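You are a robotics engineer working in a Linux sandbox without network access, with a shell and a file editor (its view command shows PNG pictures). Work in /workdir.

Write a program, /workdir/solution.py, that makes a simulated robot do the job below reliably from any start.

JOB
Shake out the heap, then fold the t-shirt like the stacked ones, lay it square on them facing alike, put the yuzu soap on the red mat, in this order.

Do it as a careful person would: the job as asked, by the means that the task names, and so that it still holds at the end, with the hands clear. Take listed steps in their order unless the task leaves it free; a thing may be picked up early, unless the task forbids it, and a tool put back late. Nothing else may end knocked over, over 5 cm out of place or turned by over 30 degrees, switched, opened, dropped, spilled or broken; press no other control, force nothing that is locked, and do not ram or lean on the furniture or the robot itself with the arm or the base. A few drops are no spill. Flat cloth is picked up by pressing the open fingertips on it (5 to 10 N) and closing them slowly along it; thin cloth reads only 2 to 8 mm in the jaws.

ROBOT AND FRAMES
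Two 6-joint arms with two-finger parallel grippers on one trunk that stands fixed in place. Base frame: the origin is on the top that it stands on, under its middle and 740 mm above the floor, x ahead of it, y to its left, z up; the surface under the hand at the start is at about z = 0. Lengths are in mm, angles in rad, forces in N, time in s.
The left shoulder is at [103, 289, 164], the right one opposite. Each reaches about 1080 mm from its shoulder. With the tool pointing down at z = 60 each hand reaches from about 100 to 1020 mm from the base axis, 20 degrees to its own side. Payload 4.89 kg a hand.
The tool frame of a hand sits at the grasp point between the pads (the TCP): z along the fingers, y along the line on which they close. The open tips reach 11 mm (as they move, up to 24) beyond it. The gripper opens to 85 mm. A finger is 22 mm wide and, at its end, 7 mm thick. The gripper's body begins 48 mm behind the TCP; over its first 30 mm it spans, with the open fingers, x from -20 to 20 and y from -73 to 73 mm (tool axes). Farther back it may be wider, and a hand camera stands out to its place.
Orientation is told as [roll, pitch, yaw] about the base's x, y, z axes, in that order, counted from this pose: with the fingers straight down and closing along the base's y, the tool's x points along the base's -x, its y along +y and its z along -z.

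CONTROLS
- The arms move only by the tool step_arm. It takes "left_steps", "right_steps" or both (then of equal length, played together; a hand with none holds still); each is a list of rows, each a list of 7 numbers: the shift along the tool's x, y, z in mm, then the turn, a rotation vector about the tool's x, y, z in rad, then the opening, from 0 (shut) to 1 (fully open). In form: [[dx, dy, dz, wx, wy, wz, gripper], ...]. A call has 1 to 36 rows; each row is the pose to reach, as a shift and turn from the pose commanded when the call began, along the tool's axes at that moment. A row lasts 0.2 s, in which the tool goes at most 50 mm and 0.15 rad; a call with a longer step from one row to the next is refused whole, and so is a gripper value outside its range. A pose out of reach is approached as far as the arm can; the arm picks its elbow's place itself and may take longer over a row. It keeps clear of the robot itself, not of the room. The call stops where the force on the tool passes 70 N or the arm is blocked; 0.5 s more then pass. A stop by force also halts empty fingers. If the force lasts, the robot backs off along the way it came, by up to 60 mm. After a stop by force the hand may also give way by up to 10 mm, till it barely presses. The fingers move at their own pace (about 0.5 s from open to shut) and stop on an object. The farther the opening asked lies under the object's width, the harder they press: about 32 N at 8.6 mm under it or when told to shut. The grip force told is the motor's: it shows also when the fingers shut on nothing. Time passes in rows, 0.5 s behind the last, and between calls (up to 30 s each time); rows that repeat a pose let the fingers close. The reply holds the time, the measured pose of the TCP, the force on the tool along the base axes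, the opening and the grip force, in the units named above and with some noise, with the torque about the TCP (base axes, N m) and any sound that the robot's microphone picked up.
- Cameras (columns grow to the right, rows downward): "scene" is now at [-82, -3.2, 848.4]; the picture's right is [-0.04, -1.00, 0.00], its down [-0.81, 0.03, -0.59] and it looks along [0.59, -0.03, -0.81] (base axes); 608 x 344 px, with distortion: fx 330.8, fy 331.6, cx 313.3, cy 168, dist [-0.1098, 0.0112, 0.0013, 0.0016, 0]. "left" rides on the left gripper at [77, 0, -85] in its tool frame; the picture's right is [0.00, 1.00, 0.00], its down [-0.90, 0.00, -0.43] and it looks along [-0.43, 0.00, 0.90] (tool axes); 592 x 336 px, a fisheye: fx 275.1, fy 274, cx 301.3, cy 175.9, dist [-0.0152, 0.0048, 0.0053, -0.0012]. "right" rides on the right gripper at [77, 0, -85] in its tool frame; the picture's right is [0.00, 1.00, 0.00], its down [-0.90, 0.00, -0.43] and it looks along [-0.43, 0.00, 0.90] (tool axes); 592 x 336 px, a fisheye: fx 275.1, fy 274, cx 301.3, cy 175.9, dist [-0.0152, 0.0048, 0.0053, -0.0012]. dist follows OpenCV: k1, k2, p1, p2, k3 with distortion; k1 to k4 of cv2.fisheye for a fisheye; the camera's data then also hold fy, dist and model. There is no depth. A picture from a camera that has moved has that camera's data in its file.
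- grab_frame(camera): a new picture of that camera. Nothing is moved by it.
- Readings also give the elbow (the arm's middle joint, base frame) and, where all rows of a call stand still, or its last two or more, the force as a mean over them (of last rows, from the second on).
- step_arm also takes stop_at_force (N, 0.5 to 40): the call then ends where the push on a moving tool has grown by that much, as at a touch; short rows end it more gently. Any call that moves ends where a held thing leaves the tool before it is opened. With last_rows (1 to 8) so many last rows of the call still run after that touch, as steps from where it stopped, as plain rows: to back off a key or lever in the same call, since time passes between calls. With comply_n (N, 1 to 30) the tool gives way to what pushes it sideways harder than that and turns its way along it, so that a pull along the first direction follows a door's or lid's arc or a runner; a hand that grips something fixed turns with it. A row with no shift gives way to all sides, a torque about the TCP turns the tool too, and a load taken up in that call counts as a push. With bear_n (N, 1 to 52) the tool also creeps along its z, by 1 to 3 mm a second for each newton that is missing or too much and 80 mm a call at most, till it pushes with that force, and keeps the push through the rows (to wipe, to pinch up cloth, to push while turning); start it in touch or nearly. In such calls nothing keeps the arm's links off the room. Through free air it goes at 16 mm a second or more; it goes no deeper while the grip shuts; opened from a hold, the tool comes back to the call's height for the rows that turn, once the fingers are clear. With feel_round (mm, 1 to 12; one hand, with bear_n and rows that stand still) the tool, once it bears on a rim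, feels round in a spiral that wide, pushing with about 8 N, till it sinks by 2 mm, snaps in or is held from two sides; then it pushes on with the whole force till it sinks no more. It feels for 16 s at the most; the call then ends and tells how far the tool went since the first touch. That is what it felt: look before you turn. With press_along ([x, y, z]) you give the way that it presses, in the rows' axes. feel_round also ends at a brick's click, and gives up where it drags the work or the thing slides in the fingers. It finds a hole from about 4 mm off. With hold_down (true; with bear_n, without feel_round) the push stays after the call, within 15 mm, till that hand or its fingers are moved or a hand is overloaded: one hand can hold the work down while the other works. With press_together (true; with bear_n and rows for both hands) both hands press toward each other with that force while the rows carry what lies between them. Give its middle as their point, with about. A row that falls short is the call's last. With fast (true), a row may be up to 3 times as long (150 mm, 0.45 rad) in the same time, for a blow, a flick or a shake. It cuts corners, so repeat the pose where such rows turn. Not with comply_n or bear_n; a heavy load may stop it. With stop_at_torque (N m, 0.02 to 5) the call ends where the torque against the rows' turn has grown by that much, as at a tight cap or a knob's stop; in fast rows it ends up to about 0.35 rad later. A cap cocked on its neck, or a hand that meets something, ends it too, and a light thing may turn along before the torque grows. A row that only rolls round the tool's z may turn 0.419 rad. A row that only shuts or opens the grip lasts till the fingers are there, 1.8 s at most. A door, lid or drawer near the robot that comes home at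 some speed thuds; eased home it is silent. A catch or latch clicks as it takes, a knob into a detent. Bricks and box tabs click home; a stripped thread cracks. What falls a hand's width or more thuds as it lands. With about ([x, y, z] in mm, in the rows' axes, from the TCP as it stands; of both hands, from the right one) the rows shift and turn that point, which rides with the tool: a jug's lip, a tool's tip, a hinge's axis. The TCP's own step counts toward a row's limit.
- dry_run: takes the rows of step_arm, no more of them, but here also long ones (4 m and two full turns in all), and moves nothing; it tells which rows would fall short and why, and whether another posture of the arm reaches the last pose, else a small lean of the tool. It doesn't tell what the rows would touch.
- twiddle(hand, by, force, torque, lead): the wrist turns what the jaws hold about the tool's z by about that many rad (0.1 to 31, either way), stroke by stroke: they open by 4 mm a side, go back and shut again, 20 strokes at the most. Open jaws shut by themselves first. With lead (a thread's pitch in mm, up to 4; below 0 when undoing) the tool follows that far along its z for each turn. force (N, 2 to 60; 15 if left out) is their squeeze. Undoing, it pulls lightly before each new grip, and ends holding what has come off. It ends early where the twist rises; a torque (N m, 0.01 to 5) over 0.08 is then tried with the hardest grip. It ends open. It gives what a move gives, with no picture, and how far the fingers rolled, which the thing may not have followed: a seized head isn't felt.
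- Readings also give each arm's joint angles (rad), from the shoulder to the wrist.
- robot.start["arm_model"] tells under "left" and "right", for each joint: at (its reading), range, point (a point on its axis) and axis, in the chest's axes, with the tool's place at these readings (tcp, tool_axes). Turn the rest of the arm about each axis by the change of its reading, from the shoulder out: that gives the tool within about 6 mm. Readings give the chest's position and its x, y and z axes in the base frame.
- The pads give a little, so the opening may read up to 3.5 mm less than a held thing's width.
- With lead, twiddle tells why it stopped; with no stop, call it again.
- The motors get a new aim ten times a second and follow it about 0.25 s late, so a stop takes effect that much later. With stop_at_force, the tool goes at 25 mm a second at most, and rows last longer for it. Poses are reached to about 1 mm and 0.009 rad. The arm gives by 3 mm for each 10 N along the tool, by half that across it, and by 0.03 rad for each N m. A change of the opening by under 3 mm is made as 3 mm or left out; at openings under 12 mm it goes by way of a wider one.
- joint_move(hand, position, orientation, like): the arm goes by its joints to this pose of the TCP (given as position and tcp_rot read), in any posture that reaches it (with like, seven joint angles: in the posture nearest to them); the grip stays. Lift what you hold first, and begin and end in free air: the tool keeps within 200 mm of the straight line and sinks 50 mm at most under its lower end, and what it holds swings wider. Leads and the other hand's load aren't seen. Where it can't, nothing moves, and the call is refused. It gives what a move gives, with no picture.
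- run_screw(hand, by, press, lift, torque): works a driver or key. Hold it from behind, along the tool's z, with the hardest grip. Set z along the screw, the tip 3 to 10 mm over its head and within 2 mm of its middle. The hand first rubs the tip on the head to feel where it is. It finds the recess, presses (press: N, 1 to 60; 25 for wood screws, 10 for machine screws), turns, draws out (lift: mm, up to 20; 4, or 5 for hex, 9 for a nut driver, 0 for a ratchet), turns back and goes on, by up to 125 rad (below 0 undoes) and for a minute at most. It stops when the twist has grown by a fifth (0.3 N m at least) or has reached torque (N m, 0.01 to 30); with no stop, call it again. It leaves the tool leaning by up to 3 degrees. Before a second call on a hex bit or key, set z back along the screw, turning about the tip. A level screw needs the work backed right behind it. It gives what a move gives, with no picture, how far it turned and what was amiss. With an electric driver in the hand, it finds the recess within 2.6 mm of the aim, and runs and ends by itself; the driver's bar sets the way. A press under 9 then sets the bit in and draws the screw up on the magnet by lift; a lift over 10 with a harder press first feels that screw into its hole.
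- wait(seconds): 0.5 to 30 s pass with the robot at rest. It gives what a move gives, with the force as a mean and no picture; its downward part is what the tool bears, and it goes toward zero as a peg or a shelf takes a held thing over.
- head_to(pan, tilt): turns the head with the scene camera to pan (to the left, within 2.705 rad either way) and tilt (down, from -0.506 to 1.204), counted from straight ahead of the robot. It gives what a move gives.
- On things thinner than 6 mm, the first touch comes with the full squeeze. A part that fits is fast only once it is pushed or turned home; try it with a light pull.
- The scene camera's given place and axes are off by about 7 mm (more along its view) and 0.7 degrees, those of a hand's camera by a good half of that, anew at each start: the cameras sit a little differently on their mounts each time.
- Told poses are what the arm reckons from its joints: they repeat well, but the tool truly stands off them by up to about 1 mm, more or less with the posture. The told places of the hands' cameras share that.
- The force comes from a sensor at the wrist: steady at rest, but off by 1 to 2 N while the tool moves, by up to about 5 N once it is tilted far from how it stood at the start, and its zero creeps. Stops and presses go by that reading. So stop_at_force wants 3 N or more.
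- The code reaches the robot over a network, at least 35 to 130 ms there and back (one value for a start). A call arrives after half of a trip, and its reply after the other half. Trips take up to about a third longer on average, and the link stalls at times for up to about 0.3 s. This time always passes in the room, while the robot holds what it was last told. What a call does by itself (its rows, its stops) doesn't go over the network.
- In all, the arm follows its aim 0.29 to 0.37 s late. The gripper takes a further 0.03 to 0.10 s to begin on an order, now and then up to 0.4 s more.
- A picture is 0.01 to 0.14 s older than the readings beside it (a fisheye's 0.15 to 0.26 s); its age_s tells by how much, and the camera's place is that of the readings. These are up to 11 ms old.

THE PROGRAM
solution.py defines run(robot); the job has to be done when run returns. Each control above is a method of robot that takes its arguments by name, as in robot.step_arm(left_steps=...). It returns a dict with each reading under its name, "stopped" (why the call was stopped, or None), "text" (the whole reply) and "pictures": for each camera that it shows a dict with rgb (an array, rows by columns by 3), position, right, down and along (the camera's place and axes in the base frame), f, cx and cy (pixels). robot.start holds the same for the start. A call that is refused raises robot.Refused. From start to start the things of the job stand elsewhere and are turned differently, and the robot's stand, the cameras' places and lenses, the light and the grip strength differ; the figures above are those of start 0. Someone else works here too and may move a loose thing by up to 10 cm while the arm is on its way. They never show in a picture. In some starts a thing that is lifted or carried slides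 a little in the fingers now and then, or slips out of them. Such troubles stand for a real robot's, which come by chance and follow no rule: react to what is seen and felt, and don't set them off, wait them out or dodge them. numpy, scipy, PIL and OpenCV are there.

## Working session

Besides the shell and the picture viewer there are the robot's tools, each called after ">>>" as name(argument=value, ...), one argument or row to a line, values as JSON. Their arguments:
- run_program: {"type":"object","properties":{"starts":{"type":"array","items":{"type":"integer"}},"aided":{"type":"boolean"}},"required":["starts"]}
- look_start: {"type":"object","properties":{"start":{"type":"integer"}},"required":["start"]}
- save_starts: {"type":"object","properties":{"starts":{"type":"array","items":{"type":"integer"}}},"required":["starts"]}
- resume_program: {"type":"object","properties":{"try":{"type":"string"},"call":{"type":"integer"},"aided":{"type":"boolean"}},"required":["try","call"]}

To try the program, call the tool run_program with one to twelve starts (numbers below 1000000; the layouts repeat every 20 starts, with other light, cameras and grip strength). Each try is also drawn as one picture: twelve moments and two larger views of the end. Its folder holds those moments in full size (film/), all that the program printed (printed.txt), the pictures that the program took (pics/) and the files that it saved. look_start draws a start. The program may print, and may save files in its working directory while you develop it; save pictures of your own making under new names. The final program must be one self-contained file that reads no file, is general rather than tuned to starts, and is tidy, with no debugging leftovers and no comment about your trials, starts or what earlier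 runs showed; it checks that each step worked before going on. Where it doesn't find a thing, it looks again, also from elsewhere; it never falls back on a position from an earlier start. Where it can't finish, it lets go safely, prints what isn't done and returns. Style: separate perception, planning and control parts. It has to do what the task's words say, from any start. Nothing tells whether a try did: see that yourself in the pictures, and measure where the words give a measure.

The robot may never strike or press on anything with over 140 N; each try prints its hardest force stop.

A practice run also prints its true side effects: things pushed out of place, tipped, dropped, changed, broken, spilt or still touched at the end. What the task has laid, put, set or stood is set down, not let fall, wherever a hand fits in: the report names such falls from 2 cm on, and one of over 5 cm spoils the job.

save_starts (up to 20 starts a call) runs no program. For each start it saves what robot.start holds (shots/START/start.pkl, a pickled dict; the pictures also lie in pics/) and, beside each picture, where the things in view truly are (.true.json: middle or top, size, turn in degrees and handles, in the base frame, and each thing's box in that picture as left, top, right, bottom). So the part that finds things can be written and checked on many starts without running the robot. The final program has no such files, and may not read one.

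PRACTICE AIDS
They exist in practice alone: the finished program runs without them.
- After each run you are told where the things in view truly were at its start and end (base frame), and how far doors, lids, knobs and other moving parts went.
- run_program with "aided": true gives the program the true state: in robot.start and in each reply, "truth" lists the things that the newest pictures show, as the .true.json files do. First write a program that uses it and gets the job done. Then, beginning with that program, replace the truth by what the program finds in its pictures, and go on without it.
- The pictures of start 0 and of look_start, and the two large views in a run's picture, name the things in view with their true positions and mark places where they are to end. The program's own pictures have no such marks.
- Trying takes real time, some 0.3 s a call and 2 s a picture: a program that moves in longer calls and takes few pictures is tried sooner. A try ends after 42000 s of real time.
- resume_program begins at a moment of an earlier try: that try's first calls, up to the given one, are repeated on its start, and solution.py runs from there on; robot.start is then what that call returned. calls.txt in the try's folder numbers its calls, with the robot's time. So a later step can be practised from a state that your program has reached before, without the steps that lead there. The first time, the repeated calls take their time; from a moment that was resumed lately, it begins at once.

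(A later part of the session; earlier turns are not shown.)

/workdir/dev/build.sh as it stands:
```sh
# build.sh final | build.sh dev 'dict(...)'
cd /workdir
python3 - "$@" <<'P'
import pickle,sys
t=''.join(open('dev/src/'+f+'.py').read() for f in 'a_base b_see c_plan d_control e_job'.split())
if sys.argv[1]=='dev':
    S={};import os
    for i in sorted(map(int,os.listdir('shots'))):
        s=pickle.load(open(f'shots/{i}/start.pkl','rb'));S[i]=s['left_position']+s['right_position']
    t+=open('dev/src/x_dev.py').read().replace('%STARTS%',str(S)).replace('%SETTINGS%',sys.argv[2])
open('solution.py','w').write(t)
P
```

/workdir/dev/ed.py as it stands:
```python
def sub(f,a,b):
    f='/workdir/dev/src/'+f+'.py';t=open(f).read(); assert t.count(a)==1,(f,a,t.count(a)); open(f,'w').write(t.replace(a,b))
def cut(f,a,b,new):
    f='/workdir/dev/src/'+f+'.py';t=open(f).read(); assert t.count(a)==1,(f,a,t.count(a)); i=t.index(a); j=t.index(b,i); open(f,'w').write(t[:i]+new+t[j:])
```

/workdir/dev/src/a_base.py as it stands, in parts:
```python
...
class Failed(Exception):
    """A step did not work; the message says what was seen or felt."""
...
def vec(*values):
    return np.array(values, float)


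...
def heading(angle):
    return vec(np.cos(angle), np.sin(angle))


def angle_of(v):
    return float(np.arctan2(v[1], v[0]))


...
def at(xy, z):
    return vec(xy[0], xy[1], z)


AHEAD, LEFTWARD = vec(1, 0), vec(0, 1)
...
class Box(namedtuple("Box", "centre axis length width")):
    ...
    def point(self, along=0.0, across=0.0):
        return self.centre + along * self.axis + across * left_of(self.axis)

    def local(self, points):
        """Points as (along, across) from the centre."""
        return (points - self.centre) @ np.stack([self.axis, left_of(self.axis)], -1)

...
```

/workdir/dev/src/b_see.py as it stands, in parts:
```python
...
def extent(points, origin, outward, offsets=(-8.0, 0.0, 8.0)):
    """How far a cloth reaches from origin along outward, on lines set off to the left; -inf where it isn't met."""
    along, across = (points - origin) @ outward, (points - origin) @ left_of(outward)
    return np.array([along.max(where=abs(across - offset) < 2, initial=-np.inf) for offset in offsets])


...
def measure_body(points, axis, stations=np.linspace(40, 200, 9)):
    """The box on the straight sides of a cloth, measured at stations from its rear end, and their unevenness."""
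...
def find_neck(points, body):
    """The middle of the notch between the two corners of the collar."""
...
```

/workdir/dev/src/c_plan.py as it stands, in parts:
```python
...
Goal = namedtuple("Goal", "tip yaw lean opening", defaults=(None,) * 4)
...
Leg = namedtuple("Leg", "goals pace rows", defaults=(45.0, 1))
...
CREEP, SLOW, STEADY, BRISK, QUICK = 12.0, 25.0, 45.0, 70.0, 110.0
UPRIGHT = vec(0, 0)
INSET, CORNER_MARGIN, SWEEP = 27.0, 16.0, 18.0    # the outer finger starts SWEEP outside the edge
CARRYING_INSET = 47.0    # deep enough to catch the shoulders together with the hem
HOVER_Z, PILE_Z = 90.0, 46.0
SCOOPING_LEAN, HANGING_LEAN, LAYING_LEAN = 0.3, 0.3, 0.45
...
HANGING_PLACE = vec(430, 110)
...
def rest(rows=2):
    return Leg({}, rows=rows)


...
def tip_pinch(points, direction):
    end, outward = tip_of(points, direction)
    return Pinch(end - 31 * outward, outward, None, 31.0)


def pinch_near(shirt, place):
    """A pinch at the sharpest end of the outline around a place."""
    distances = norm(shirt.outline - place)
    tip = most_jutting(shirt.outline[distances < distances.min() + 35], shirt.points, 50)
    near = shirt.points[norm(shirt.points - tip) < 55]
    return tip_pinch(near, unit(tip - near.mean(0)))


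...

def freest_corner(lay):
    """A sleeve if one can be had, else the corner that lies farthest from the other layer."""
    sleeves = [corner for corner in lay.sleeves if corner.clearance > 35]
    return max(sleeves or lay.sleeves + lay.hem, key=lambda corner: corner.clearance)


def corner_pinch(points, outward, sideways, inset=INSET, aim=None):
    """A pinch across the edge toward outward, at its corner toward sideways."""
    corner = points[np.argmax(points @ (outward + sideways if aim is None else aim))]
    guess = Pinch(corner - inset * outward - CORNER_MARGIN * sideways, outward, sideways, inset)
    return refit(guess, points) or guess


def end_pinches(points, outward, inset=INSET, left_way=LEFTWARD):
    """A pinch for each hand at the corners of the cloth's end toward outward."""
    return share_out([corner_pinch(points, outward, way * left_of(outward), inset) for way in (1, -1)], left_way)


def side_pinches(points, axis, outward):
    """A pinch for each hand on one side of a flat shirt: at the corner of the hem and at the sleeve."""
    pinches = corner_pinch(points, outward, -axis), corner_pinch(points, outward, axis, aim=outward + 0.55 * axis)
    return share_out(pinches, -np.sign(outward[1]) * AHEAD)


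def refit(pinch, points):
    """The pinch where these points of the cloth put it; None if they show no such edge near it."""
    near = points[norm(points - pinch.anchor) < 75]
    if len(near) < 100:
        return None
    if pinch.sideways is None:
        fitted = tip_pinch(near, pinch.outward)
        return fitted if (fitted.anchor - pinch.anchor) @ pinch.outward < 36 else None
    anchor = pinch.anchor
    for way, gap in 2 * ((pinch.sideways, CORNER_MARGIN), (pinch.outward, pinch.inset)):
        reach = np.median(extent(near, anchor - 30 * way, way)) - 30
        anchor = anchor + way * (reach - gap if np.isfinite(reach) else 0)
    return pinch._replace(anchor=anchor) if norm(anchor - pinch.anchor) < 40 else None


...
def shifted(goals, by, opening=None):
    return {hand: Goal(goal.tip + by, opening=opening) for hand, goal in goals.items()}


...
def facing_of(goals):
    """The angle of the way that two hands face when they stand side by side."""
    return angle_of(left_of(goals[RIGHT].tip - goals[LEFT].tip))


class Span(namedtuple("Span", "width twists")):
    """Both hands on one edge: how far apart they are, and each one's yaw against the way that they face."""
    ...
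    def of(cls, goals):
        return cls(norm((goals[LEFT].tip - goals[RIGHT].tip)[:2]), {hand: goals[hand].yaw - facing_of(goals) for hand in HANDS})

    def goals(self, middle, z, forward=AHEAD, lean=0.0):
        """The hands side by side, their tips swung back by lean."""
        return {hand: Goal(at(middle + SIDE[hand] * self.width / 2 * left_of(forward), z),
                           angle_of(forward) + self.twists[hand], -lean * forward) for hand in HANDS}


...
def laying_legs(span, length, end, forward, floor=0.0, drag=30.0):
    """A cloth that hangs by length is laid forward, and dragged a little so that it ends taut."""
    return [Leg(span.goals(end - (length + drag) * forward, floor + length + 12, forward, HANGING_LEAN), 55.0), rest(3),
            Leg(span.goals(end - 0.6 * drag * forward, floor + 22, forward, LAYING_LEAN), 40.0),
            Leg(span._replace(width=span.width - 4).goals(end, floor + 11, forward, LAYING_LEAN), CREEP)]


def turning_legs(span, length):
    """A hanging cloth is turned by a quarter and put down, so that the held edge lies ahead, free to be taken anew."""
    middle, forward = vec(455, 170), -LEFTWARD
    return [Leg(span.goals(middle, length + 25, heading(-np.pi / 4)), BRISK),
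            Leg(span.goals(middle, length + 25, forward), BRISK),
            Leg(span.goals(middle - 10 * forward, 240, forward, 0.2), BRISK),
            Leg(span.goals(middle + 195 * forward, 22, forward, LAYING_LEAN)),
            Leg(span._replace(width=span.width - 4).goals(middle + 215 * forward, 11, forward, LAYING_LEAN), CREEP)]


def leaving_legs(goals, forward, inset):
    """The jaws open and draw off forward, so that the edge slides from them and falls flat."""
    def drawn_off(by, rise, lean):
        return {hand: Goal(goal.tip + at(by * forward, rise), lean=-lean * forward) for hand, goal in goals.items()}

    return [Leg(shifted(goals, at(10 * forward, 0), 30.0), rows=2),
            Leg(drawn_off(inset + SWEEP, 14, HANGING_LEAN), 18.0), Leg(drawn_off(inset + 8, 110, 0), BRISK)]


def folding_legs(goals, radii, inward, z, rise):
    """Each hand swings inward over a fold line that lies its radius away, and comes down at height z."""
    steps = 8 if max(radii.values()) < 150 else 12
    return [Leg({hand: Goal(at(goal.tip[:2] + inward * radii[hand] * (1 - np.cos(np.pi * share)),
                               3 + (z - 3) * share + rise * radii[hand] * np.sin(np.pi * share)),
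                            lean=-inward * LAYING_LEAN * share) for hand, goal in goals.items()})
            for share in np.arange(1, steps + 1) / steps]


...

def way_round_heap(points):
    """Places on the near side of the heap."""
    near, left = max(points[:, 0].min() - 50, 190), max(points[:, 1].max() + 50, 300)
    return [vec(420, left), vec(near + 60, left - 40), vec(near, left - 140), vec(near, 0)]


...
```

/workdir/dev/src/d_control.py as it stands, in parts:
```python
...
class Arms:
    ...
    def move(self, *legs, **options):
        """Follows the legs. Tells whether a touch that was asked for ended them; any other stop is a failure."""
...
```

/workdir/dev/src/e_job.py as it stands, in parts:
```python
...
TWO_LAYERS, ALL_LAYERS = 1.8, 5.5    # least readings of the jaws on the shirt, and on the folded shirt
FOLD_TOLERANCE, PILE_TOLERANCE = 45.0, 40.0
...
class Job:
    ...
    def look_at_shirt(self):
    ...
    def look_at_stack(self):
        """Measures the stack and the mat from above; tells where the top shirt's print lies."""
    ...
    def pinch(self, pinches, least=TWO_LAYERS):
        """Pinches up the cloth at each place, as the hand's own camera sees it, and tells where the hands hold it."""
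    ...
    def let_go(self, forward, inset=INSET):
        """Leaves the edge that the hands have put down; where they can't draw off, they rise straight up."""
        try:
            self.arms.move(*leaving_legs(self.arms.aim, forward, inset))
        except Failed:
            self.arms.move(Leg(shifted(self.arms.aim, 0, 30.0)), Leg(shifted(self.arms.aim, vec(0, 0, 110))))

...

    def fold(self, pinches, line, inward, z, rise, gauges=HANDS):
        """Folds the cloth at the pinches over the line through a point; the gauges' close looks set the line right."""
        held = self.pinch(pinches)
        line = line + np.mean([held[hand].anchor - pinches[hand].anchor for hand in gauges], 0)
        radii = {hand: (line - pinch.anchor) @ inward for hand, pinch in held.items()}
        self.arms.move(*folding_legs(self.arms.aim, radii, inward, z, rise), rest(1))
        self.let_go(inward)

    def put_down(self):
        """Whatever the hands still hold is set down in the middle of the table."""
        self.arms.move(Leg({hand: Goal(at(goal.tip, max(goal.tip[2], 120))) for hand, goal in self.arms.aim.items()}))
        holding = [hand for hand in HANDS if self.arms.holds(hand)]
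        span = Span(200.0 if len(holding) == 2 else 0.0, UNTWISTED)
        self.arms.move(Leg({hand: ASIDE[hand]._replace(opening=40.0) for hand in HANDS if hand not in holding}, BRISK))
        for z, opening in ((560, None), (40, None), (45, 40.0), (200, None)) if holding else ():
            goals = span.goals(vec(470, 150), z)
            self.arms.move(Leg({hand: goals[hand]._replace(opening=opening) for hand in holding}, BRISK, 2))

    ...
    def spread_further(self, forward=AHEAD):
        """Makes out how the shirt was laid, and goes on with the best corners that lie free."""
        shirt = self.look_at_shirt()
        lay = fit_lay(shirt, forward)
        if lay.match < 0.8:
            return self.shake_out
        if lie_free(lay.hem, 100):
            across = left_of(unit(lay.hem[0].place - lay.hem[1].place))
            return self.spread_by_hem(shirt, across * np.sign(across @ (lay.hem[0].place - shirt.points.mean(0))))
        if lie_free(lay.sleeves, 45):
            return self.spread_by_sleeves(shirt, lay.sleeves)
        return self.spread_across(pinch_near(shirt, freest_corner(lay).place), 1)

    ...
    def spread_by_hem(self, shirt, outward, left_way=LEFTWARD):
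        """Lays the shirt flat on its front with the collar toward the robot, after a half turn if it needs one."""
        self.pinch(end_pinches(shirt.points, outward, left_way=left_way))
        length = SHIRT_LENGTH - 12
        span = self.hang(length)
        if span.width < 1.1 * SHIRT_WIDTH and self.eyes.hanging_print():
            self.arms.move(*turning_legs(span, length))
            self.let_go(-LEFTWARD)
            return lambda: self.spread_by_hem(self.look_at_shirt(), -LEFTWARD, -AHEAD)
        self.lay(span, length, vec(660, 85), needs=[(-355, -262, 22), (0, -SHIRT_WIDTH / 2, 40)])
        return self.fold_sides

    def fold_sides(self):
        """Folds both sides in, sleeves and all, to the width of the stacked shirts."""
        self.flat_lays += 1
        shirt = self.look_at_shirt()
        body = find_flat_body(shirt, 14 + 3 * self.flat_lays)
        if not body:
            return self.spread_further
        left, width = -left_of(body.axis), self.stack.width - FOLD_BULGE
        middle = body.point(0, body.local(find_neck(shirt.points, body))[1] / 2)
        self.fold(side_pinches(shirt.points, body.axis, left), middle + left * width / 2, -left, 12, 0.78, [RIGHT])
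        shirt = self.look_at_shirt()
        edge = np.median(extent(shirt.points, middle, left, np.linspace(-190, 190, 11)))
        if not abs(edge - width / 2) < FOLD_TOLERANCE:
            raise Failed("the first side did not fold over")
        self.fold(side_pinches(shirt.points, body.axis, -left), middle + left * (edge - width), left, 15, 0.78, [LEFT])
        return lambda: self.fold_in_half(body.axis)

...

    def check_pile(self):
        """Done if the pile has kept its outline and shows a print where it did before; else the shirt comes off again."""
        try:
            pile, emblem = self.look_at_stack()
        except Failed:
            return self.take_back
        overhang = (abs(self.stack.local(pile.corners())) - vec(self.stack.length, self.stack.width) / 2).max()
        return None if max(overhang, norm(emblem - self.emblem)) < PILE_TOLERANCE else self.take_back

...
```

```bash
cd /workdir/dev; for s in ../runs/011_start* ../runs/007_start*; do echo $s $(grep roomy_place $s/log.txt | tail -1) $(grep find_tray $s/log.txt|head -1); done; cat t8.py; cat kin.py; cat mk.py; sed -n 1,200p mock.py
```

```text
../runs/011_start20 = roomy_place [660. 140.] = find_tray ([ 501.15 -418.74] [0.93 0.35] 312.89 369.56)
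../runs/011_start21 = roomy_place [660. 85.] = find_tray ([ 456.12 -393.22] [0.99 0.11] 316.76 369.61)
../runs/011_start22 = roomy_place [660. 85.] = find_tray ([ 444.41 -416.4 ] [ 0.96 -0.29] 294.59 366.77)
../runs/011_start23 = roomy_place [660. 85.] = find_tray ([ 517.2 -427.27] [1. 0.07] 307.58 368.14)
../runs/011_start24 = roomy_place [655. 140.] = find_tray ([ 458.02 -391.95] [ 0.94 -0.33] 293.67 365.11)
../runs/011_start25 = roomy_place [660. 85.] = find_tray ([ 494.29 -380.53] [0.96 0.27] 314.31 376.76)
../runs/011_start26 = roomy_place [660. 85.] = find_tray ([ 505.42 -431.58] [ 1. -0.06] 294.64 365.97)
../runs/011_start27 = roomy_place [660. 85.] = find_tray ([ 431.5 -445.81] [0.98 0.18] 313.17 370.42)
../runs/011_start28 = roomy_place [660. 85.] = find_tray ([ 493.58 -413.75] [0.91 0.41] 310.10 370.05)
../runs/011_start30 = roomy_place [660. 85.] = find_tray ([ 512.86 -403.33] [ 1. -0.09] 307.85 370.06)
../runs/011_start31 = roomy_place [650. 100.] = find_tray ([ 480.54 -353.01] [1. 0.06] 294.79 366.16)
../runs/011_start34 = roomy_place [655. 140.] = find_tray ([ 357.64 -521.87] [ 0.92 -0.38] 302.61 373.89)
../runs/007_start10 = roomy_place [655. 110.] = find_tray ([ 508.87 -406.05] [ 1. -0.08] 298.96 370.59)
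../runs/007_start11 = roomy_place [640. 140.] = find_tray ([ 463.32 -342.83] [1. 0.03] 293.54 364.44)
../runs/007_start12 = roomy_place [655. 110.] = find_tray ([ 515.72 -342.24] [0.95 0.31] 302.62 363.14)
../runs/007_start13 = roomy_place [655. 140.] = find_tray ([ 447.5 -308.75] [1. 0.] 295.00 362.50)
../runs/007_start14 = roomy_place [625. 145.] = find_tray ([ 358.27 -501.26] [ 0.91 -0.41] 294.60 364.92)
../runs/007_start15 = roomy_place [655. 110.] = find_tray ([ 520. -395.] [1. 0.] 300.00 375.00)
../runs/007_start16 = roomy_place [655. 140.] = find_tray ([ 479.47 -400.88] [0.93 0.35] 306.78 363.85)
../runs/007_start17 = roomy_place [655. 110.] = find_tray ([ 510.19 -369.71] [0.93 0.35] 312.30 375.49)
../runs/007_start18 = roomy_place [655. 110.] = find_tray ([ 460.82 -384.42] [1. 0.1] 298.76 365.68)
../runs/007_start19 = roomy_place [660. 140.] = find_tray ([ 503.37 -424.28] [0.91 0.42] 310.99 374.71)
../runs/007_start8 = roomy_place [655. 140.] = find_tray ([ 510.79 -395.19] [0.9 0.43] 309.05 363.89)
../runs/007_start9 = roomy_place [655. 110.] = find_tray ([ 456.59 -416.32] [ 0.98 -0.21] 296.31 364.41)
import pickle,json,caps,numpy as np,itertools,sys
exec(''.join(open(f'src/{f}.py').read() for f in 'a_base b_see c_plan d_control'.split()))
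feet={LEFT:vec(60,420,164),RIGHT:vec(60,-420,164)}
SP=dict(zip(HANDS,map(float,sys.argv[1:3])))
for i in (1,2,3,4,6,9,11,13,14,15,18):
    T={t['name']:t for c in('scene','left','right') for t in json.load(open(f'/workdir/shots/{i}/pics/000_{c}.true.json'))['things']}
    m=T['red mat'];mu=heading(np.radians(m['yaw']));ax=left_of(mu);S=vec(*m['top'][:2])-178*mu
    g={h:q._replace(opening=0.) for h,q in Span(183.,{LEFT:-np.pi/2,RIGHT:np.pi/2}).goals(vec(630,90),3,AHEAD,.3).items()}
    legs=stacking_legs(g,AHEAD,Box(S,ax,244,215),ax);legs+=leaving_legs(legs[-1].goals,ax,47);out=[]
    for l in legs:
        e={h:Goal(*(o if n is None else n for o,n in zip(g[h],l.goals.get(h,Goal())))) for h in HANDS}
        out.append(caps.why({h:tcp_pose(within_reach(e[h]._replace(lean=e[h].lean-SIDE[h]*SP[h]*left_of(ax)),feet[h],SIDE[h])) for h in HANDS}));g=e
    print(i,S.round(),round(m['yaw']),*['%d%s'%o for o in out[5:]],np.round([within_reach(legs[k].goals[LEFT]._replace(opening=0.),feet[LEFT],1).lean@np.stack([ax,left_of(ax)],1) for k in(6,9)],2).tolist())
import pickle,numpy as np
from scipy.spatial.transform import Rotation as Rot
S=pickle.load(open('/workdir/shots/0/start.pkl','rb'))
AM=S['arm_model']
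J=[0,1,3,4,5,6]
def fk(h,q):
    m=AM[h];R=np.eye(3);t=np.array([0,0,164.]);pts=[];axs=[]
    for k,j in enumerate(J):
        p=R@np.array(m['point'][j])+t;a=R@np.array(m['axis'][j]);a/=np.linalg.norm(a)
        pts.append(p);axs.append(a)
        Q=Rot.from_rotvec(a*(q[k]-m['at'][j])).as_matrix()
        R=Q@R;t=Q@(t-p)+p
    return R@np.array(m['tcp'])+t,R@np.array(m['tool_axes']).T,np.array(pts),np.array(axs)
def q0(h): return np.array([AM[h]['at'][j] for j in J])
def ik(h,P,R,q):
    lo,hi=np.array([AM[h]['range'][j] for j in J]).T
    q=q.copy()
    for i in range(60):
        p,r,pts,axs=fk(h,q)
        e=np.r_[(P-p)/300,Rot.from_matrix(R@r.T).as_rotvec()]
        if np.linalg.norm(e)<1e-4:break
        Jm=np.vstack([np.cross(axs,p-pts).T/300,axs.T])
        d=Jm.T@np.linalg.solve(Jm@Jm.T+1e-4*np.eye(6),e)
        q=np.clip(q+d*min(1,0.3/np.abs(d).max()),lo,hi)
    return q,np.linalg.norm(P-p),np.linalg.norm(e[3:])
def track(h,poses,verbose=True):
    q=q0(h);P,R,_,_=fk(h,q);out=[]
    for P2,R2 in poses:
        w=Rot.from_matrix(R.T@R2).as_rotvec();n=int(max(np.linalg.norm(P2-P)/50,np.linalg.norm(w)/.15))+1
        worst=0;dq=0
        for i in range(1,n+1):
            qn,ep,er=ik(h,P+(P2-P)*i/n,R@Rot.from_rotvec(w*i/n).as_matrix(),q);worst=max(worst,ep+100*er);dq=max(dq,np.abs(qn-q).max());q=qn
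        P,R=P2,R2;pts=fk(h,q)[2]
        if verbose:print(h,np.round(P),'err %.1f dq %.2f'%(worst,dq),np.round(q,2),'elbow',np.round(pts[2]),'w1',np.round(pts[3]),'w2',np.round(pts[4]))
        out.append((worst,q,pts))
    return out
import sys,mock,numpy as np,runpy,os,shutil,time
def go(n,stage,state,**k):
    out=f'/workdir/dev/mockout/{n}';shutil.rmtree(out,ignore_errors=True);os.makedirs(out);os.chdir(out)
    r=mock.Robot(n,out,state=state,**k);G={};exec(compile(open('/workdir/solution.py').read(),'solution','exec'),G);J=G['Job'];so=J.shake_out;first=[1]
    def shake_out(self):
        if first: first.pop();return eval(stage,G,{'self':self})
        raise SystemExit
    if stage:J.shake_out=shake_out
    try:G['run'](r)
    except SystemExit:print('restart')
    print('mock',n,'sim %.0f'%r.t);L=r.log;print('\n'.join([l for i,l in enumerate(L) if i==0 or l[:5]!=L[i-1][:5] or int(l.split('t=')[1])-int(L[i-1].split('t=')[1])>3][:12]))
    os.system(f'grep -E "^FAILED|measure_body|= hang|Traceback" {out}/log.txt')
if __name__=='__main__':
    mode,*N=sys.argv[1:]
    for n in map(int,N):
        if mode=='heap':go(n,None,'heap')
        if mode=='hem':go(n,'self.spread_by_hem(self.look_at_shirt(),-heading(.2))',(470,120,11,n%2))
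        if mode=='flat':go(n,'self.fold_sides()',(445,115,180,0))
"""cheap stand-in for the robot: ideal arms + single layer PBD cloth"""
import sys,pickle,json,time,os,numpy as np,cv2,scipy.sparse as sp
sys.path.insert(0,'/workdir/dev')
from scipy.spatial.transform import Rotation as Rot
from scipy.spatial import Delaunay
import kin,caps
from lib0 import project as proj,rpy,R0,ext
HALF=np.array([(-235,0),(-235,175),(48,175),(50,222),(140,268),(207,150),(235,60),(222,0)],float)
POLY=np.vstack([HALF,HALF[-2:0:-1]*[1,-1]])
class Refused(Exception):pass
class Cloth:
    def __init__(s):
        b=[]
        for p,q in zip(POLY,np.roll(POLY,-1,0)):
            n=max(1,int(round(np.linalg.norm(q-p)/24)));b+=[p+(q-p)*i/n for i in range(n)]
        P32=POLY.astype(np.float32)
        for i,x in enumerate(np.arange(-214,235,21)):
            for y in np.arange(-288+12*(i%2),290,24):
                if cv2.pointPolygonTest(P32,(float(x),float(y)),True)>13:b.append((x,y))
        s.uv=np.array(b);T=Delaunay(s.uv).simplices
        s.T=T=np.array([t for t in T if cv2.pointPolygonTest(P32,tuple(map(float,s.uv[t].mean(0))),True)>1])
        E={}
        for t in T:
            for k in range(3):E.setdefault(tuple(sorted((t[k],t[(k+1)%3]))),[]).append(t[(k+2)%3])
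        e=list(E);bend=[v for v in E.values() if len(v)==2]
        s.e=np.array(e+bend);s.k=np.r_[np.full(len(e),.27),np.full(len(bend),.0012)]
        m=len(s.e);s.D=sp.csr_matrix((np.r_[np.ones(m),-np.ones(m)],(np.r_[np.arange(m),np.arange(m)],np.r_[s.e[:,0],s.e[:,1]])));s.Dt=s.D.T.tocsr()
        s.L=np.linalg.norm(s.D@s.uv,axis=1);s.x=np.c_[s.uv,np.zeros(len(s.uv))];s.v=s.x*0;s.stamp=np.zeros(len(s.x));s.t=0
        s.key=[np.linalg.norm(s.uv-p,axis=1).argmin() for p in[(-235,175),(-235,-175),(140,-268),(140,268),(222,0)]]
    def step(s,dur,pins,floor):
        if not pins and np.abs(s.v).max()<4:return
        n=int(dur/0.00125);dt=dur/n;x,v=s.x,s.v;fl=floor(x);st=[x[i].copy() for i,_ in pins]
        for it in range(n):
            v[:,2]-=9810*dt;v*=1-2.5*dt;y=x+v*dt
            for _ in range(2):
                d=s.D@y;l=np.sqrt((d*d).sum(1))+1e-9;y-=s.Dt@(d*(s.k*(1-s.L/l))[:,None])
                for (i,p),a in zip(pins,st):y[i]=a+(p-a)*(it+1)/n
            pen=np.maximum(fl-y[:,2],0);y[:,2]+=np.minimum(pen,.3);sl=y[:,:2]-x[:,:2]
            y[:,:2]-=sl*np.minimum(1,.7*np.minimum(pen,.02)/(np.sqrt((sl*sl).sum(1))+1e-9))[:,None]
            v=(y-x)/dt;x=y
        s.x,s.v=x,v;s.t+=dur;s.stamp[x[:,2]>fl+8]=s.t
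class Robot:
    Refused=Refused
    def __init__(s,n,out=None,state='heap',slip=0.,miss=0.,seed=0):
        s.rng=np.random.default_rng(n+1000*seed);s.out=out;s.k=0;s.t=0;s.slip=slip;s.miss=miss;s.log=[]
        st=pickle.load(open(f'/workdir/shots/{n%20}/start.pkl','rb'));s.st=st;T={}
        for c in['scene','left','right']:
            for t in json.load(open(f'/workdir/shots/{n%20}/pics/000_{c}.true.json'))['things']:T[t['name']]=t
        s.soap=np.array(T['yuzu soap']['centre']);s.soapR=Rot.from_euler('z',T['yuzu soap']['yaw'],degrees=True).as_matrix();s.soapheld=None
        a=np.radians(T['red mat']['yaw']);s.U=np.array([[np.cos(a),np.sin(a)],[-np.sin(a),np.cos(a)]]);s.mat=np.array(T['red mat']['top'][:2])
        s.P={h:np.array(st[h+'_position']) for h in('left','right')};s.R={h:rpy(*st[h+'_tcp_rot']) for h in s.P};s.g={h:1. for h in s.P};s.hold={h:None for h in s.P}
        s.q={h:kin.ik(h,s.P[h],s.R[h],kin.q0(h))[0] for h in s.P};s.head=list(st['head pan, tilt']);s.F={h:np.zeros(3) for h in s.P}
        s.c=c=Cloth();ctr=np.array(T['blue t-shirt']['centre'][:2])
        if state=='heap':
            c.x=c.x@Rot.from_euler('z',s.rng.uniform(0,6.3)).as_matrix().T+[*ctr,0];i=np.array([s.rng.integers(len(c.x))]);p=c.x[i].copy()
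            for k in range(30):c.step(.1,[(i,p+(np.r_[ctr,650]-p)*min(1,k/15))],lambda x:0*x[:,0])
            for k in range(26):c.step(.1,[(i,np.array([[*(ctr+25*np.array([np.cos(k*.7),np.sin(k*.7)])),650-k*25]]))],lambda x:0*x[:,0])
            for k in range(8):c.step(.1,[],lambda x:0*x[:,0])
            c.x[:,:2]+=ctr-c.x[:,:2].mean(0)
        else:
            cx,cy,deg,up=state;c.x=(c.x*[1,1 if up else -1,1])@Rot.from_euler('z',deg,degrees=True).as_matrix().T+[cx,cy,0]
        c.v*=0
        s.start=s.read();s.start['arm_model']=kin.AM;s.start['pictures']={k:s.render(k) for k in('scene','left','right')}
    def rect(s,u,v,a,b):return np.array([s.mat+np.array([u+i*a/2,v+j*b/2])@s.U for i,j in[(1,1),(1,-1),(-1,-1),(-1,1)]])
    def floor(s,x):
        q=(x[:,:2]-s.mat)@s.U.T
        return np.where((abs(q[:,0]+178)<110)&(abs(q[:,1])<122),46.,0.)
    def read(s,stopped=None,note=''):
        r={'stopped':stopped,'text':note+'time_s','time_s':round(s.t,1),'pictures':{},'chest position':[0,0,164.],'head pan, tilt':s.head}
        for h in s.P:
            w=85*s.g[h]
            if s.hold[h] is not None:w=max(w,6.)
            if s.soapheld and s.soapheld[0]==h:w=37.
            q=s.q[h];r.update({h+'_position':s.P[h].tolist(),h+'_tcp_rot':Rot.from_matrix(s.R[h]@R0).as_euler('xyz').tolist(),h+'_gripper_width':w,h+'_grip_force':30. if s.g[h]<.05 else 0.,h+'_ft_force':s.F[h].tolist(),h+'_joint angles':[q[0],q[1],0,*q[2:]]})
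        K=np.round(s.c.x[s.c.key]).tolist()
        r['truth']=[{'name':'blue t-shirt','centre':s.c.x.mean(0).tolist(),'own_corners':K[:4],'neck':K[4],'lies_open':0},{'name':'yuzu soap','centre':s.soap.tolist(),'yaw':np.degrees(np.arctan2(s.soapR[1,0],s.soapR[0,0]))},{'name':'red mat','top':[*s.mat,6],'yaw':np.degrees(np.arctan2(s.U[0,1],s.U[0,0]))}]
        return r
    def tension(s):
        if any(v is None for v in s.hold.values()):return 0
        a,b=s.hold['left'][0],s.hold['right'][0]
        return max(0,np.linalg.norm(s.P['left']-s.P['right'])-np.linalg.norm(s.c.uv[a].mean(0)-s.c.uv[b].mean(0)))*.8
    def sim(s,dur):
        s.t+=dur;pins=[(v[0],s.P[h]+v[1]@s.R[h].T) for h,v in s.hold.items() if v is not None]
        s.c.step(dur,pins,s.floor)
        if s.soapheld:h,p,R=s.soapheld;s.soap=s.P[h]+s.R[h]@p;s.soapR=s.R[h]@R
    def poses(s,k):
        out={}
        for h in s.P:
            if k.get(h+'_steps'):out[h]=[(s.P[h]+s.R[h]@np.array(r[:3]),s.R[h]@Rot.from_rotvec(r[3:6]).as_matrix(),r[6]) for r in k[h+'_steps']]
        return out
    def _dry_run(s,**k):
        W=s.poses(k);cur={h:(s.P[h],s.R[h]) for h in s.P};q=dict(s.q);s.t+=.1
        for i in range(len(next(iter(W.values())))):
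            n=4;new=dict(cur)
            for j in range(1,n+1):
                for h in W:
                    P,R=cur[h];new[h]=(P+(W[h][i][0]-P)*j/n,R@Rot.from_rotvec(Rot.from_matrix(R.T@W[h][i][1]).as_rotvec()*j/n).as_matrix())
                    q[h],e,a=kin.ik(h,*new[h],q[h])
                    if e>3 or a>.03:return{'text':h+' hand would fall short'}
                if caps.clear(new)<0:return{'text':'hand would fall short'}
            cur=new
        return{'text':'ok'}
    def step_arm(s,fast=False,stop_at_force=None,bear_n=None,**k):
        W=s.poses(k);n=len(next(iter(W.values())));m=3 if fast else 1;stop=None;note=''
        if not 1<=n<=36 or any(len(w)!=n for w in W.values()) or (fast and bear_n):raise Refused('rows')
        for h,w in W.items():
            last=(s.P[h],s.R[h])
            for p,R,g in w:
                if np.linalg.norm(p-last[0])>50*m or Rot.from_matrix(last[1].T@R).magnitude()>.15*m or not 0<=g<=1:raise Refused('row steps farther than a row can')
                last=(p,R)
        worst=99
        for i in range(n):
            sub=max(1,int(max(np.linalg.norm(W[h][i][0]-s.P[h]) for h in W)/5)) if stop_at_force else 1;A=dict(s.P)
            for j in range(1,sub+1):
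                for h in W:
                    p,R,g=W[h][i];p=A[h]+(p-A[h])*j/sub;low=ext(85*g)*-R[2,2]+s.floor(p[None])[0]
                    if s.soapheld and s.soapheld[0]==h:low=max(low,s.P[h][2]-s.soap[2]+12+(6 if np.linalg.norm(p[:2]-s.mat)<60 else 0))
                    if bear_n:p=np.r_[p[:2],low]
                    s.F[h]=np.array([0,0,max(0,low-p[2])*3.3])
                    if s.F[h][2]>40:s.log.append(f'PRESS {h} {s.F[h][2]:.0f} t={s.t:.0f}')
                    if stop_at_force and s.F[h][2]>0:stop='the force on the tool changed by as much as was asked'
                    s.q[h],e,a=kin.ik(h,p,R,s.q[h])
                    if e>4 or a>.05:s.log.append(f'SHORT {h} {np.round(p)} {e:.0f} t={s.t:.0f}');p,R=kin.fk(h,s.q[h])[:2];note='short by '
                    s.P[h],s.R[h]=p,R;tip=p+R[:,2]*20
                    if g<.1<=s.g[h] and s.rng.random()>=s.miss:
                        d=(s.c.x-tip)@R;i_=np.where((abs(d[:,0])<17)&(abs(d[:,1])<20)&(abs(d[:,2])<45))[0]
                        if len(i_):s.hold[h]=(i_,((s.c.x[i_]-p)@R)*[1,.7,0]+[0,0,20])
                    if g*85<38<=s.g[h]*85 and np.linalg.norm((s.soap-p)[:2])<20 and p[2]<s.soap[2]+32:s.soapheld=(h,R.T@(s.soap-p)*[1,0,1],R.T@s.soapR)
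                    if g*85>38 and s.soapheld and s.soapheld[0]==h:s.soapheld=None;s.soap[2]=12+(6 if np.linalg.norm(p[:2]-s.mat)<60 else 0)
                    if g>.15:s.hold[h]=None
                    s.g[h]=g
                    if s.hold[h] is not None and p[2]>100 and s.rng.random()<s.slip:s.hold[h]=None;stop='the held thing left the tool';s.log.append(f'slip t={s.t:.0f}')
                f=s.tension()
                if f>0:u=(s.P['left']-s.P['right']);u/=np.linalg.norm(u);s.F['left']=-f*u;s.F['right']=f*u
                if f>25:s.log.append(f'TENSION {f:.0f} t={s.t:.0f}')
                if stop_at_force and f>stop_at_force:stop='the force on the tool changed by as much as was asked'
                s.sim(.2)
                if stop:break
            c=caps.clear({h:(s.P[h],s.R[h]) for h in s.P})
            if c<worst:worst=c;where={h:np.round(s.P[h]).tolist() for h in s.P}
            if stop:break
        if worst<3:s.log.append(f'CLEARANCE {worst:.0f} {where} t={s.t:.0f}')
        s.sim(.3);s.sim(.3);return s.read(stop,note)
    def wait(s,seconds):s.sim(seconds);return s.read()
    def head_to(s,pan,tilt):s.head=[pan,tilt];s.sim(1.);return s.read()
    def grab_frame(s,camera):
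        s.t+=.1;return{'pictures':{camera:s.render(camera)},'truth':s.read()['truth']}
    def render(s,cam):
        c={k:v for k,v in s.st['pictures'][cam].items() if k!='rgb'}
        if cam=='scene':
            M=Rot.from_euler('yz',[s.head[1],s.head[0]]).as_matrix();c.update(right=-M[:,1],down=-M[:,2],along=M[:,0])
        else:
            R=s.R[cam];c.update(position=s.P[cam]+R@[77,0,-85],right=R[:,1],down=R@[-.903,0,-.43],along=R@[-.43,0,.903])
        H,W=s.st['pictures'][cam]['rgb'].shape[:2];im=np.full((H,W,3),(45,14,10),np.uint8)
        def poly(P,col,n=1):
            P=np.asarray(P,float)
            if n>1:P=np.vstack([p+(q-p)*np.arange(n)[:,None]/n for p,q in zip(P,np.roll(P,-1,0))])
            uv=proj(c,P);uv=uv[uv[:,0]!=-99] if n>1 else uv
            if len(uv)>2 and (n>1 or (uv!=-99).all()):cv2.fillPoly(im,[np.round(uv*8).astype(np.int32)],col,cv2.LINE_8,3)
        z=lambda P,h:np.c_[P,np.full(len(P),h)]
        if cam=='scene' or c['position'][2]>300:
            im2=im.copy();gx,gy=np.meshgrid(np.arange(-100,770,3.),np.arange(-750,590,3.));uv=proj(c,np.dstack([gx,gy,0*gx])).reshape(-1,2).round().astype(int);ok=(uv[:,0]>=0)&(uv[:,0]<W)&(uv[:,1]>=0)&(uv[:,1]<H)
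            m=np.zeros((H,W),np.uint8);m[uv[ok,1],uv[ok,0]]=1;im[cv2.morphologyEx(m,cv2.MORPH_CLOSE,np.ones((5,5)))>0]=(160,118,80)
        else:im[:]=(160,118,80)
        poly(z(s.rect(-123,0,360,310),10),(48,34,28),20);poly(z(s.rect(0,0,90,120),6),(215,62,50),10)
        poly(z(s.rect(-178,0,215,244),42),(82,120,155),20)
        th=np.linspace(0,6.28,24);poly(z(s.mat+(np.c_[np.cos(th),np.sin(th)]*45+[-178,-35])@s.U,46),(250,240,212))
        B=np.array([[i*29,j*19,k*12] for i in(1,-1) for j in(1,-1) for k in(1,-1)])@s.soapR.T+s.soap;uv=proj(c,B)
        if (uv!=-99).all():cv2.fillConvexPoly(im,cv2.convexHull(np.round(uv*8).astype(np.int32)),(235,175,50),8,3);poly(np.array([[23,13,12],[23,-13,12],[-23,-13,12],[-23,13,12]])@s.soapR.T+s.soap,(250,240,212))
        C=s.c;X=C.x[C.T];N=np.cross(X[:,1]-X[:,0],X[:,2]-X[:,0]);N/=np.linalg.norm(N,axis=1)[:,None]+1e-9;ctr=X.mean(1)
        front=(N*(c['position']-ctr)).sum(1)>0;pr=np.linalg.norm(C.uv[C.T].mean(1)-[83,0],axis=1)<45;UV=proj(c,X)
        for i in np.argsort(np.maximum(ctr[:,2]-s.floor(ctr),8)+C.stamp[C.T].mean(1)*1e-3):
            if (UV[i]!=-99).all():cv2.fillConvexPoly(im,np.round(UV[i]*8).astype(np.int32),tuple((np.array((250,240,212) if front[i] and pr[i] else (82,120,155))*(.65+.35*abs(N[i,2]))).tolist()),8,3)
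        for h in s.P:
            a=caps.aik(h,s.P[h],s.R[h])
            for k,(p,q,r) in enumerate(a['caps'] if a else []):
                if h==cam and k>5:continue
                for t in np.linspace(0,1,16):
                    m=p+(q-p)*t;uv=proj(c,m);d=np.linalg.norm(m-c['position'])
                    if uv[0]!=-99:cv2.circle(im,tuple(uv.astype(int).tolist()),int(r/d*c['f']),(150,195,210) if k in(1,3,5) else (60,55,52),-1)
        if cam!='scene':
            for k in(1,-1):
                y=k*(s.g[cam]*42.5+3.5);e=ext(85*s.g[cam])
                uv=proj(c,s.P[cam]+np.array([[i*11,y+j*3.5,zz] for i in(1,-1) for j in(1,-1) for zz in(e,-40)])@s.R[cam].T);cv2.fillConvexPoly(im,cv2.convexHull(uv[uv[:,0]!=-99].astype(np.int32)),(55,50,45))
        im=np.clip(cv2.GaussianBlur(im,(0,0),.7)+s.rng.normal(0,2,im.shape),0,255).astype(np.uint8);c['rgb']=im
        if s.out and cam=='scene':s.k+=1;pass
        return c
def go(n,file='/workdir/solution.py',**k):
    import runpy,shutil
    out=f'/workdir/dev/mockout/{n}';shutil.rmtree(out,ignore_errors=True);os.makedirs(out);os.chdir(out)
    r=Robot(n,out,**k);t=time.time()
    try:runpy.run_path(file)['run'](r)
    finally:
        r.render('scene');print('mock',n,'sim %.0f real %.0f'%(r.t,time.time()-t));L=r.log;print('\n'.join([l for i,l in enumerate(L) if i==0 or l[:5]!=L[i-1][:5] or int(l.split('t=')[1])-int(L[i-1].split('t=')[1])>3][:12]))
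    return r
if __name__=='__main__':
    for n in sys.argv[1:]:go(int(n))
```

```bash
cd /workdir/dev; cat ed.py; cp -r src old/src011; cat > e.py <<'E'
from ed import *
sub('c_plan','''INSET, CORNER_MARGIN, SWEEP = 27.0, 16.0, 18.0    # the outer finger starts SWEEP outside the edge
CARRYING_INSET = 47.0    # deep enough to catch the shoulders together with the hem
''','''INSET, DEEP_INSET = 27.0, 38.0    # a deep pinch catches layers whose edges aren't quite even
SWEEP = 18.0    # the outer finger starts this far outside the edge
SPRING_BACK = 12.0    # an edge that is let go falls this much short
''')
cut('c_plan','def freest_corner(lay):','def corner_pinch','')
sub('c_plan','corner - inset * outward - CORNER_MARGIN * sideways','corner - inset * (outward + 0.6 * sideways)')
sub('c_plan','(pinch.sideways, CORNER_MARGIN)','(pinch.sideways, 0.6 * pinch.inset)')
cut('c_plan','def side_pinches','def refit','''def side_pinches(points, axis, outward):
    """The pinches on one side of a flat shirt: at the corner of the hem and at the sleeve."""
    return corner_pinch(points, outward, -axis), corner_pinch(points, outward, axis, aim=outward + 0.55 * axis)


def drawn_out(anchor, neck, axis, outward):
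    """Where a pinch at a sleeve would lie if the sleeve had no pleat."""
    back = min((neck - anchor) @ axis, 105)
    return neck - back * axis + max((anchor - neck) @ outward, 80 + 1.5 * back) * outward


''')
cut('c_plan','def turning_legs','def leaving_legs','''def turning_legs(span, length):
    """A hanging cloth is turned by a quarter and laid toward the right, so that the held edge can be taken anew."""
    start, end = vec(440, 220), vec(440, 0)
    return [Leg(span.goals((HANGING_PLACE + start) / 2, length + 15, heading(np.pi / 4)), BRISK),
            Leg(span.goals(start, length - 40, LEFTWARD), BRISK), Leg(span.goals(start, 240, LEFTWARD, -0.2), BRISK),
            Leg(span.goals(end + 20 * LEFTWARD, 22, LEFTWARD, -LAYING_LEAN)),
            Leg(span._replace(width=span.width - 4).goals(end, 11, LEFTWARD, -LAYING_LEAN), CREEP)]


''')
cut('c_plan','def folding_legs','def way_round_heap','''def folding_legs(goals, places, line, inward, z):
    """Each hand swings inward and comes down, at height z, on the mirror image of its place in a fold line."""
    radii = {hand: (line - place) @ inward for hand, place in places.items()}
    steps = 8 if max(radii.values()) < 160 else 12

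    def swung(hand, share):
        start, end = goals[hand].tip, at(places[hand] + 2 * radii[hand] * inward, z)
        rise = vec(0, 0, (0.78 if steps == 8 else RISE) * radii[hand] * np.sin(np.pi * share))
        return Goal(start + (end - start) * (1 - np.cos(np.pi * share)) / 2 + rise, lean=-inward * LAYING_LEAN * share)

    return [Leg({hand: swung(hand, share) for hand in HANDS}) for share in np.arange(1, steps + 1) / steps]


def stacking_legs(goals, axis, stack, forward):
    """A folded shirt is drawn up by its collar end without dragging the other end, carried over and laid on the stack."""
    span, length = Span.of(goals), stack.length - DEEP_INSET - SPRING_BACK
    end = stack.point(stack.length / 2 - DEEP_INSET + 5)
    lifting = [Leg(shifted(goals, length * at(-axis * share, share ** 0.8)), 35.0) for share in (0.1, 0.4, 0.7, 1.0)]
    return [*lifting, Leg(shifted(goals, at(-axis * length, length + 75))),
            Leg(span.goals(end - length * forward, length + 80, forward, HANGING_LEAN)),
            *laying_legs(span, length, end, forward, PILE_Z, 15.0)]


''')
cut('e_job','    def fold(self, pinches','    def put_down','''    def fold_side(self, points, neck, axis, outward, reach):
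        """Folds one side in, sleeve and all, over the line that lies so far outward of the neck."""
        at_sleeve, at_hem = HANDS if outward[1] > 0 else HANDS[::-1]
        hem, sleeve = side_pinches(points, axis, outward)
        held = self.pinch({at_hem: hem, at_sleeve: sleeve})
        neck = neck + outward * ((held[at_hem].anchor - hem.anchor) @ outward)
        places = {at_hem: held[at_hem].anchor, at_sleeve: drawn_out(held[at_sleeve].anchor, neck, axis, outward)}
        self.arms.move(*folding_legs(self.arms.aim, places, neck + reach * outward, -outward, 14), rest(1))
        self.let_go(-outward)

''')
sub('e_job','pinch_near(shirt, freest_corner(lay).place), 1)','tip_pinch(shirt.points, -forward), 1)')
cut('e_job','        middle = body.point(0, body.local','    def check_pile','''        neck = body.point(body.length / 2, body.local(find_neck(shirt.points, body))[1] / 2)
        self.fold_side(shirt.points, neck, body.axis, left, width / 2)
        shirt = self.look_at_shirt()
        edge = np.median(extent(shirt.points, neck, left, np.linspace(-430, -50, 11)))
        if not abs(edge - width / 2) < FOLD_TOLERANCE:
            raise Failed("the first side did not fold over")
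        self.fold_side(shirt.points, neck, body.axis, -left, width - edge)
        return lambda: self.fold_in_half(body.axis)

    def fold_in_half(self, axis):
        """Draws the strip straight and folds the hem over the sleeves, up to the collar."""
        shirt = self.look_at_shirt()
        strip, unevenness = measure_body(shirt.points, axis, np.linspace(40, 400, 13))
        if not strip or max(abs(strip.width - self.stack.width), unevenness) > FOLD_TOLERANCE:
            raise Failed("the second side did not fold over")
        pinches, pull = end_pinches(shirt.points, -strip.axis, HEM_INSET), -90 * strip.axis
        held = self.pinch(pinches)
        line = strip.centre + pull + np.mean([held[hand].anchor - pinches[hand].anchor for hand in HANDS], 0)
        drawn, places = shifted(self.arms.aim, at(pull, 20)), {hand: held[hand].anchor + pull for hand in HANDS}
        self.arms.move(Leg(drawn, SLOW), *folding_legs(drawn, places, line, strip.axis, 20), rest(1))
        self.let_go(strip.axis, HEM_INSET)
        return lambda: self.put_on_stack(strip.axis)

    def put_on_stack(self, axis):
        """Carries the folded shirt by two corners and lays it on the stack, front up and collar on collar."""
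        self.stack, self.emblem = self.look_at_stack()
        shirt = self.look_at_shirt()
        packet, unevenness = measure_body(shirt.points, axis)
        if not packet or max(abs(packet.length - self.stack.length), unevenness) > FOLD_TOLERANCE:
            raise Failed("the shirt did not fold in half")
        self.pinch(end_pinches(shirt.points, packet.axis, DEEP_INSET), ALL_LAYERS)
        forward = heading(angle_of(self.stack.axis) + facing_of(self.arms.aim) - angle_of(-packet.axis))
        self.arms.move(*stacking_legs(self.arms.aim, packet.axis, self.stack, forward))
        self.let_go(forward, DEEP_INSET)
        return self.check_pile

''')
sub('c_plan','SWEEP = 18.0 ','RISE, HEM_INSET = 0.7, 38.0\nSWEEP = 18.0 ')
E
python3 e.py; sh build.sh dev 'dict()'; python3 mk.py flat 1 13; python3 mk.py hem 2; sed -i 's/Span(183\./Span(152./; s/ax,47/ax,38/; s/stacking_legs(g,AHEAD/stacking_legs(g,-AHEAD/; s/vec(630,90)/vec(340,90)/' t8.py; python3 t8.py 0 0
```

```text
def sub(f,a,b):
    f='/workdir/dev/src/'+f+'.py';t=open(f).read(); assert t.count(a)==1,(f,a,t.count(a)); open(f,'w').write(t.replace(a,b))
def cut(f,a,b,new):
    f='/workdir/dev/src/'+f+'.py';t=open(f).read(); assert t.count(a)==1,(f,a,t.count(a)); i=t.index(a); j=t.index(b,i); open(f,'w').write(t[:i]+new+t[j:])
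= measure_body (([446.62 115.14] [-1.   -0.01] 466.20 350.03) 4.98)
= measure_body (([446.26 103.42] [-1. -0.] 462.77 190.01) 52.51)
FAILED fold_in_half the second side did not fold over
= measure_body (([445.07 114.61] [-1. -0.] 465.03 350.00) 2.50)
= measure_body (([445.99  98.47] [-1.   -0.01] 462.74 200.01) 45.02)
FAILED fold_in_half the second side did not fold over
restart
mock 1 sim 61

restart
mock 13 sim 60

= hang (320.11 {l:-1.56 r:1.58})
= hanging_print True
= hang (326.68 {l:-1.57 r:-1.57})
= hanging_print True
= hang (328.51 {l:-1.58 r:-1.58})
= hanging_print True
= hang (327.36 {l:-1.61 r:-1.61})
= hanging_print True
= hang (316.19 {l:-1.57 r:-1.57})
= hanging_print True
= hang (317.13 {l:-1.56 r:-1.56})
= hanging_print True
= hang (317.46 {l:-1.62 r:-1.62})
= hanging_print True
FAILED spread_by_hem.hang the shirt does not come flat
restart
mock 2 sim 198

1 [ 442. -340.] -85 37lfar 53lfar 53lfar 6lfar 5lfar 6lfar 12lfar 17lfar [[-0.3, 0.0], [-0.43, -0.0]]
2 [ 471. -353.] -108 0lfar 21lfar 21lfar 17lfar 18lfar 16lfar 17lfar 18lfar [[-0.3, 0.0], [0.02, -0.09]]
3 [ 504. -362.] -86 11lfar 8lfar 8lfar 15lfar 17lfar 17lfar 18lfar 20lfar [[-0.3, -0.0], [0.0, -0.01]]
4 [ 493. -333.] -112 1lfar 23lfar 23lfar 17lfar 16lfar 16lfar 17lfar 18lfar [[-0.3, -0.0], [0.04, -0.11]]
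6 [ 523. -380.] -96 18lfar 10lfar 10lfar 17lfar 18lfar 18lfar 16lfar 19lfar [[-0.12, 0.0], [0.04, -0.21]]
9 [ 473. -381.] -105 9lfar 1lfar 1lfar 17lfar 17lfar 16lfar 16lfar 18lfar [[-0.29, -0.0], [0.04, -0.17]]
11 [ 474. -295.] -89 54lfar 64L6R6 64L6R6 2lfar 3lfar 4lfar 11lfar 21lfar [[-0.3, -0.0], [-0.42, 0.0]]
13 [ 465. -263.] -93 68L6R6 68L6R6 68L6R6 16lfar 11lfar 2lfar 8lfar 39lfar [[-0.3, 0.0], [-0.45, 0.0]]
14 [ 389. -458.] -115 18lfar 13lfar 13lfar 16lfar 15lfar 16lfar 12lfar 13lfar [[-0.06, -0.0], [0.09, -0.36]]
15 [ 514. -326.] -96 9lfar 28lfar 28lfar 15lfar 15lfar 17lfar 17lfar 20lfar [[-0.3, -0.0], [-0.01, 0.0]]
18 [ 447. -326.] -84 45lfar 55L6R6 55L6R6 16lfar 12lfar 5lfar 10lfar 27lfar [[-0.3, -0.0], [-0.45, -0.0]]
```

```bash
cd /workdir/dev; python3 - <<'E'
from ed import *
sub('e_job','self.look_at_shirt(), -LEFTWARD, -AHEAD)','self.look_at_shirt(), -LEFTWARD, AHEAD)')
E
sh build.sh dev 'dict(FOLD_TOLERANCE=100,PILE_TOLERANCE=100)'; python3 mk.py flat 1 13; python3 mk.py hem 2; ls mockout/1 | tail -32; set -f; python3 pv.py a.png 5 0.55 '/workdir/dev/mockout/1/*fold_in*scene' '/workdir/dev/mockout/1/*put_on*scene' '/workdir/dev/mockout/1/*check*' '/workdir/dev/mockout/2/*hem*scene' '/workdir/dev/mockout/2/d???_look*scene'
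```

```text
= measure_body (([446.62 115.14] [-1.   -0.01] 466.20 350.03) 4.98)
= measure_body (([446.26 103.42] [-1. -0.] 462.77 190.01) 52.51)
= measure_body (([394.09 101.43] [-1.    0.04] 227.30 217.73) 22.48)
FAILED check_pile.look_at_stack no squarely folded shirt shows on top of the stack
FAILED take_back the shirt did not lie square on the stack
= measure_body (([445.07 114.61] [-1. -0.] 465.03 350.00) 2.50)
= measure_body (([445.99  98.47] [-1.   -0.01] 462.74 200.01) 45.02)
= measure_body (([386.42 102.53] [-1.   -0.02] 248.32 210.12) 17.56)
restart
mock 1 sim 116

mock 13 sim 117
CLEARANCE 3 {'left': [578.0, -192.0, 82.0], 'right': [563.0, -347.0, 82.0]} t=91
= hang (320.11 {l:-1.56 r:1.58})
= hanging_print True
= hang (326.68 {l:1.57 r:1.57})
= hanging_print False
= measure_body (([459.86  86.07] [-1.  0.] 464.95 350.00) 5.00)
= measure_body (([457.1   87.88] [-1.    0.04] 461.66 187.76) 44.84)
= measure_body (([422.12  90.65] [-1.    0.04] 219.26 202.74) 32.58)
mock 2 sim 165
CLEARANCE 2 {'left': [396.0, -254.0, 308.0], 'right': [353.0, -388.0, 308.0]} t=136
d020_shake_out.<module>.fold_sides.fold_side.pinch_left.pkl
d021_shake_out.<module>.fold_sides.fold_side.pinch_right.pkl
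d022_shake_out.<module>.fold_sides.fold_side+held_left.pkl
d023_shake_out.<module>.fold_sides.fold_side+held_right.pkl
d024_shake_out.<module>.fold_sides.fold_side.let_go+down_scene.pkl
d025_shake_out.<module>.fold_sides.fold_side.let_go+down_left.pkl
d026_shake_out.<module>.fold_sides.fold_side.let_go+down_right.pkl
d027_fold_in_half.look_at_shirt_scene.pkl
d028_fold_in_half.pinch_left.pkl
d029_fold_in_half.pinch_right.pkl
d030_fold_in_half+held_left.pkl
d031_fold_in_half+held_right.pkl
d032_fold_in_half.let_go+down_scene.pkl
d033_fold_in_half.let_go+down_left.pkl
d034_fold_in_half.let_go+down_right.pkl
d035_put_on_stack.look_at_stack_right.pkl
d036_put_on_stack.look_at_shirt_scene.pkl
d037_put_on_stack.pinch_left.pkl
d038_put_on_stack.pinch_right.pkl
d039_put_on_stack+held_left.pkl
d040_put_on_stack+held_right.pkl
d041_put_on_stack+up_scene.pkl
d042_put_on_stack+up_left.pkl
d043_put_on_stack+up_right.pkl
d044_put_on_stack.let_go+down_scene.pkl
d045_put_on_stack.let_go+down_left.pkl
d046_put_on_stack.let_go+down_right.pkl
d047_check_pile.look_at_stack_right.pkl
d048_check_pile.look_at_stack_right.pkl
d049_check_pile.look_at_stack_right.pkl
d050_+put_scene.pkl
log.txt
```

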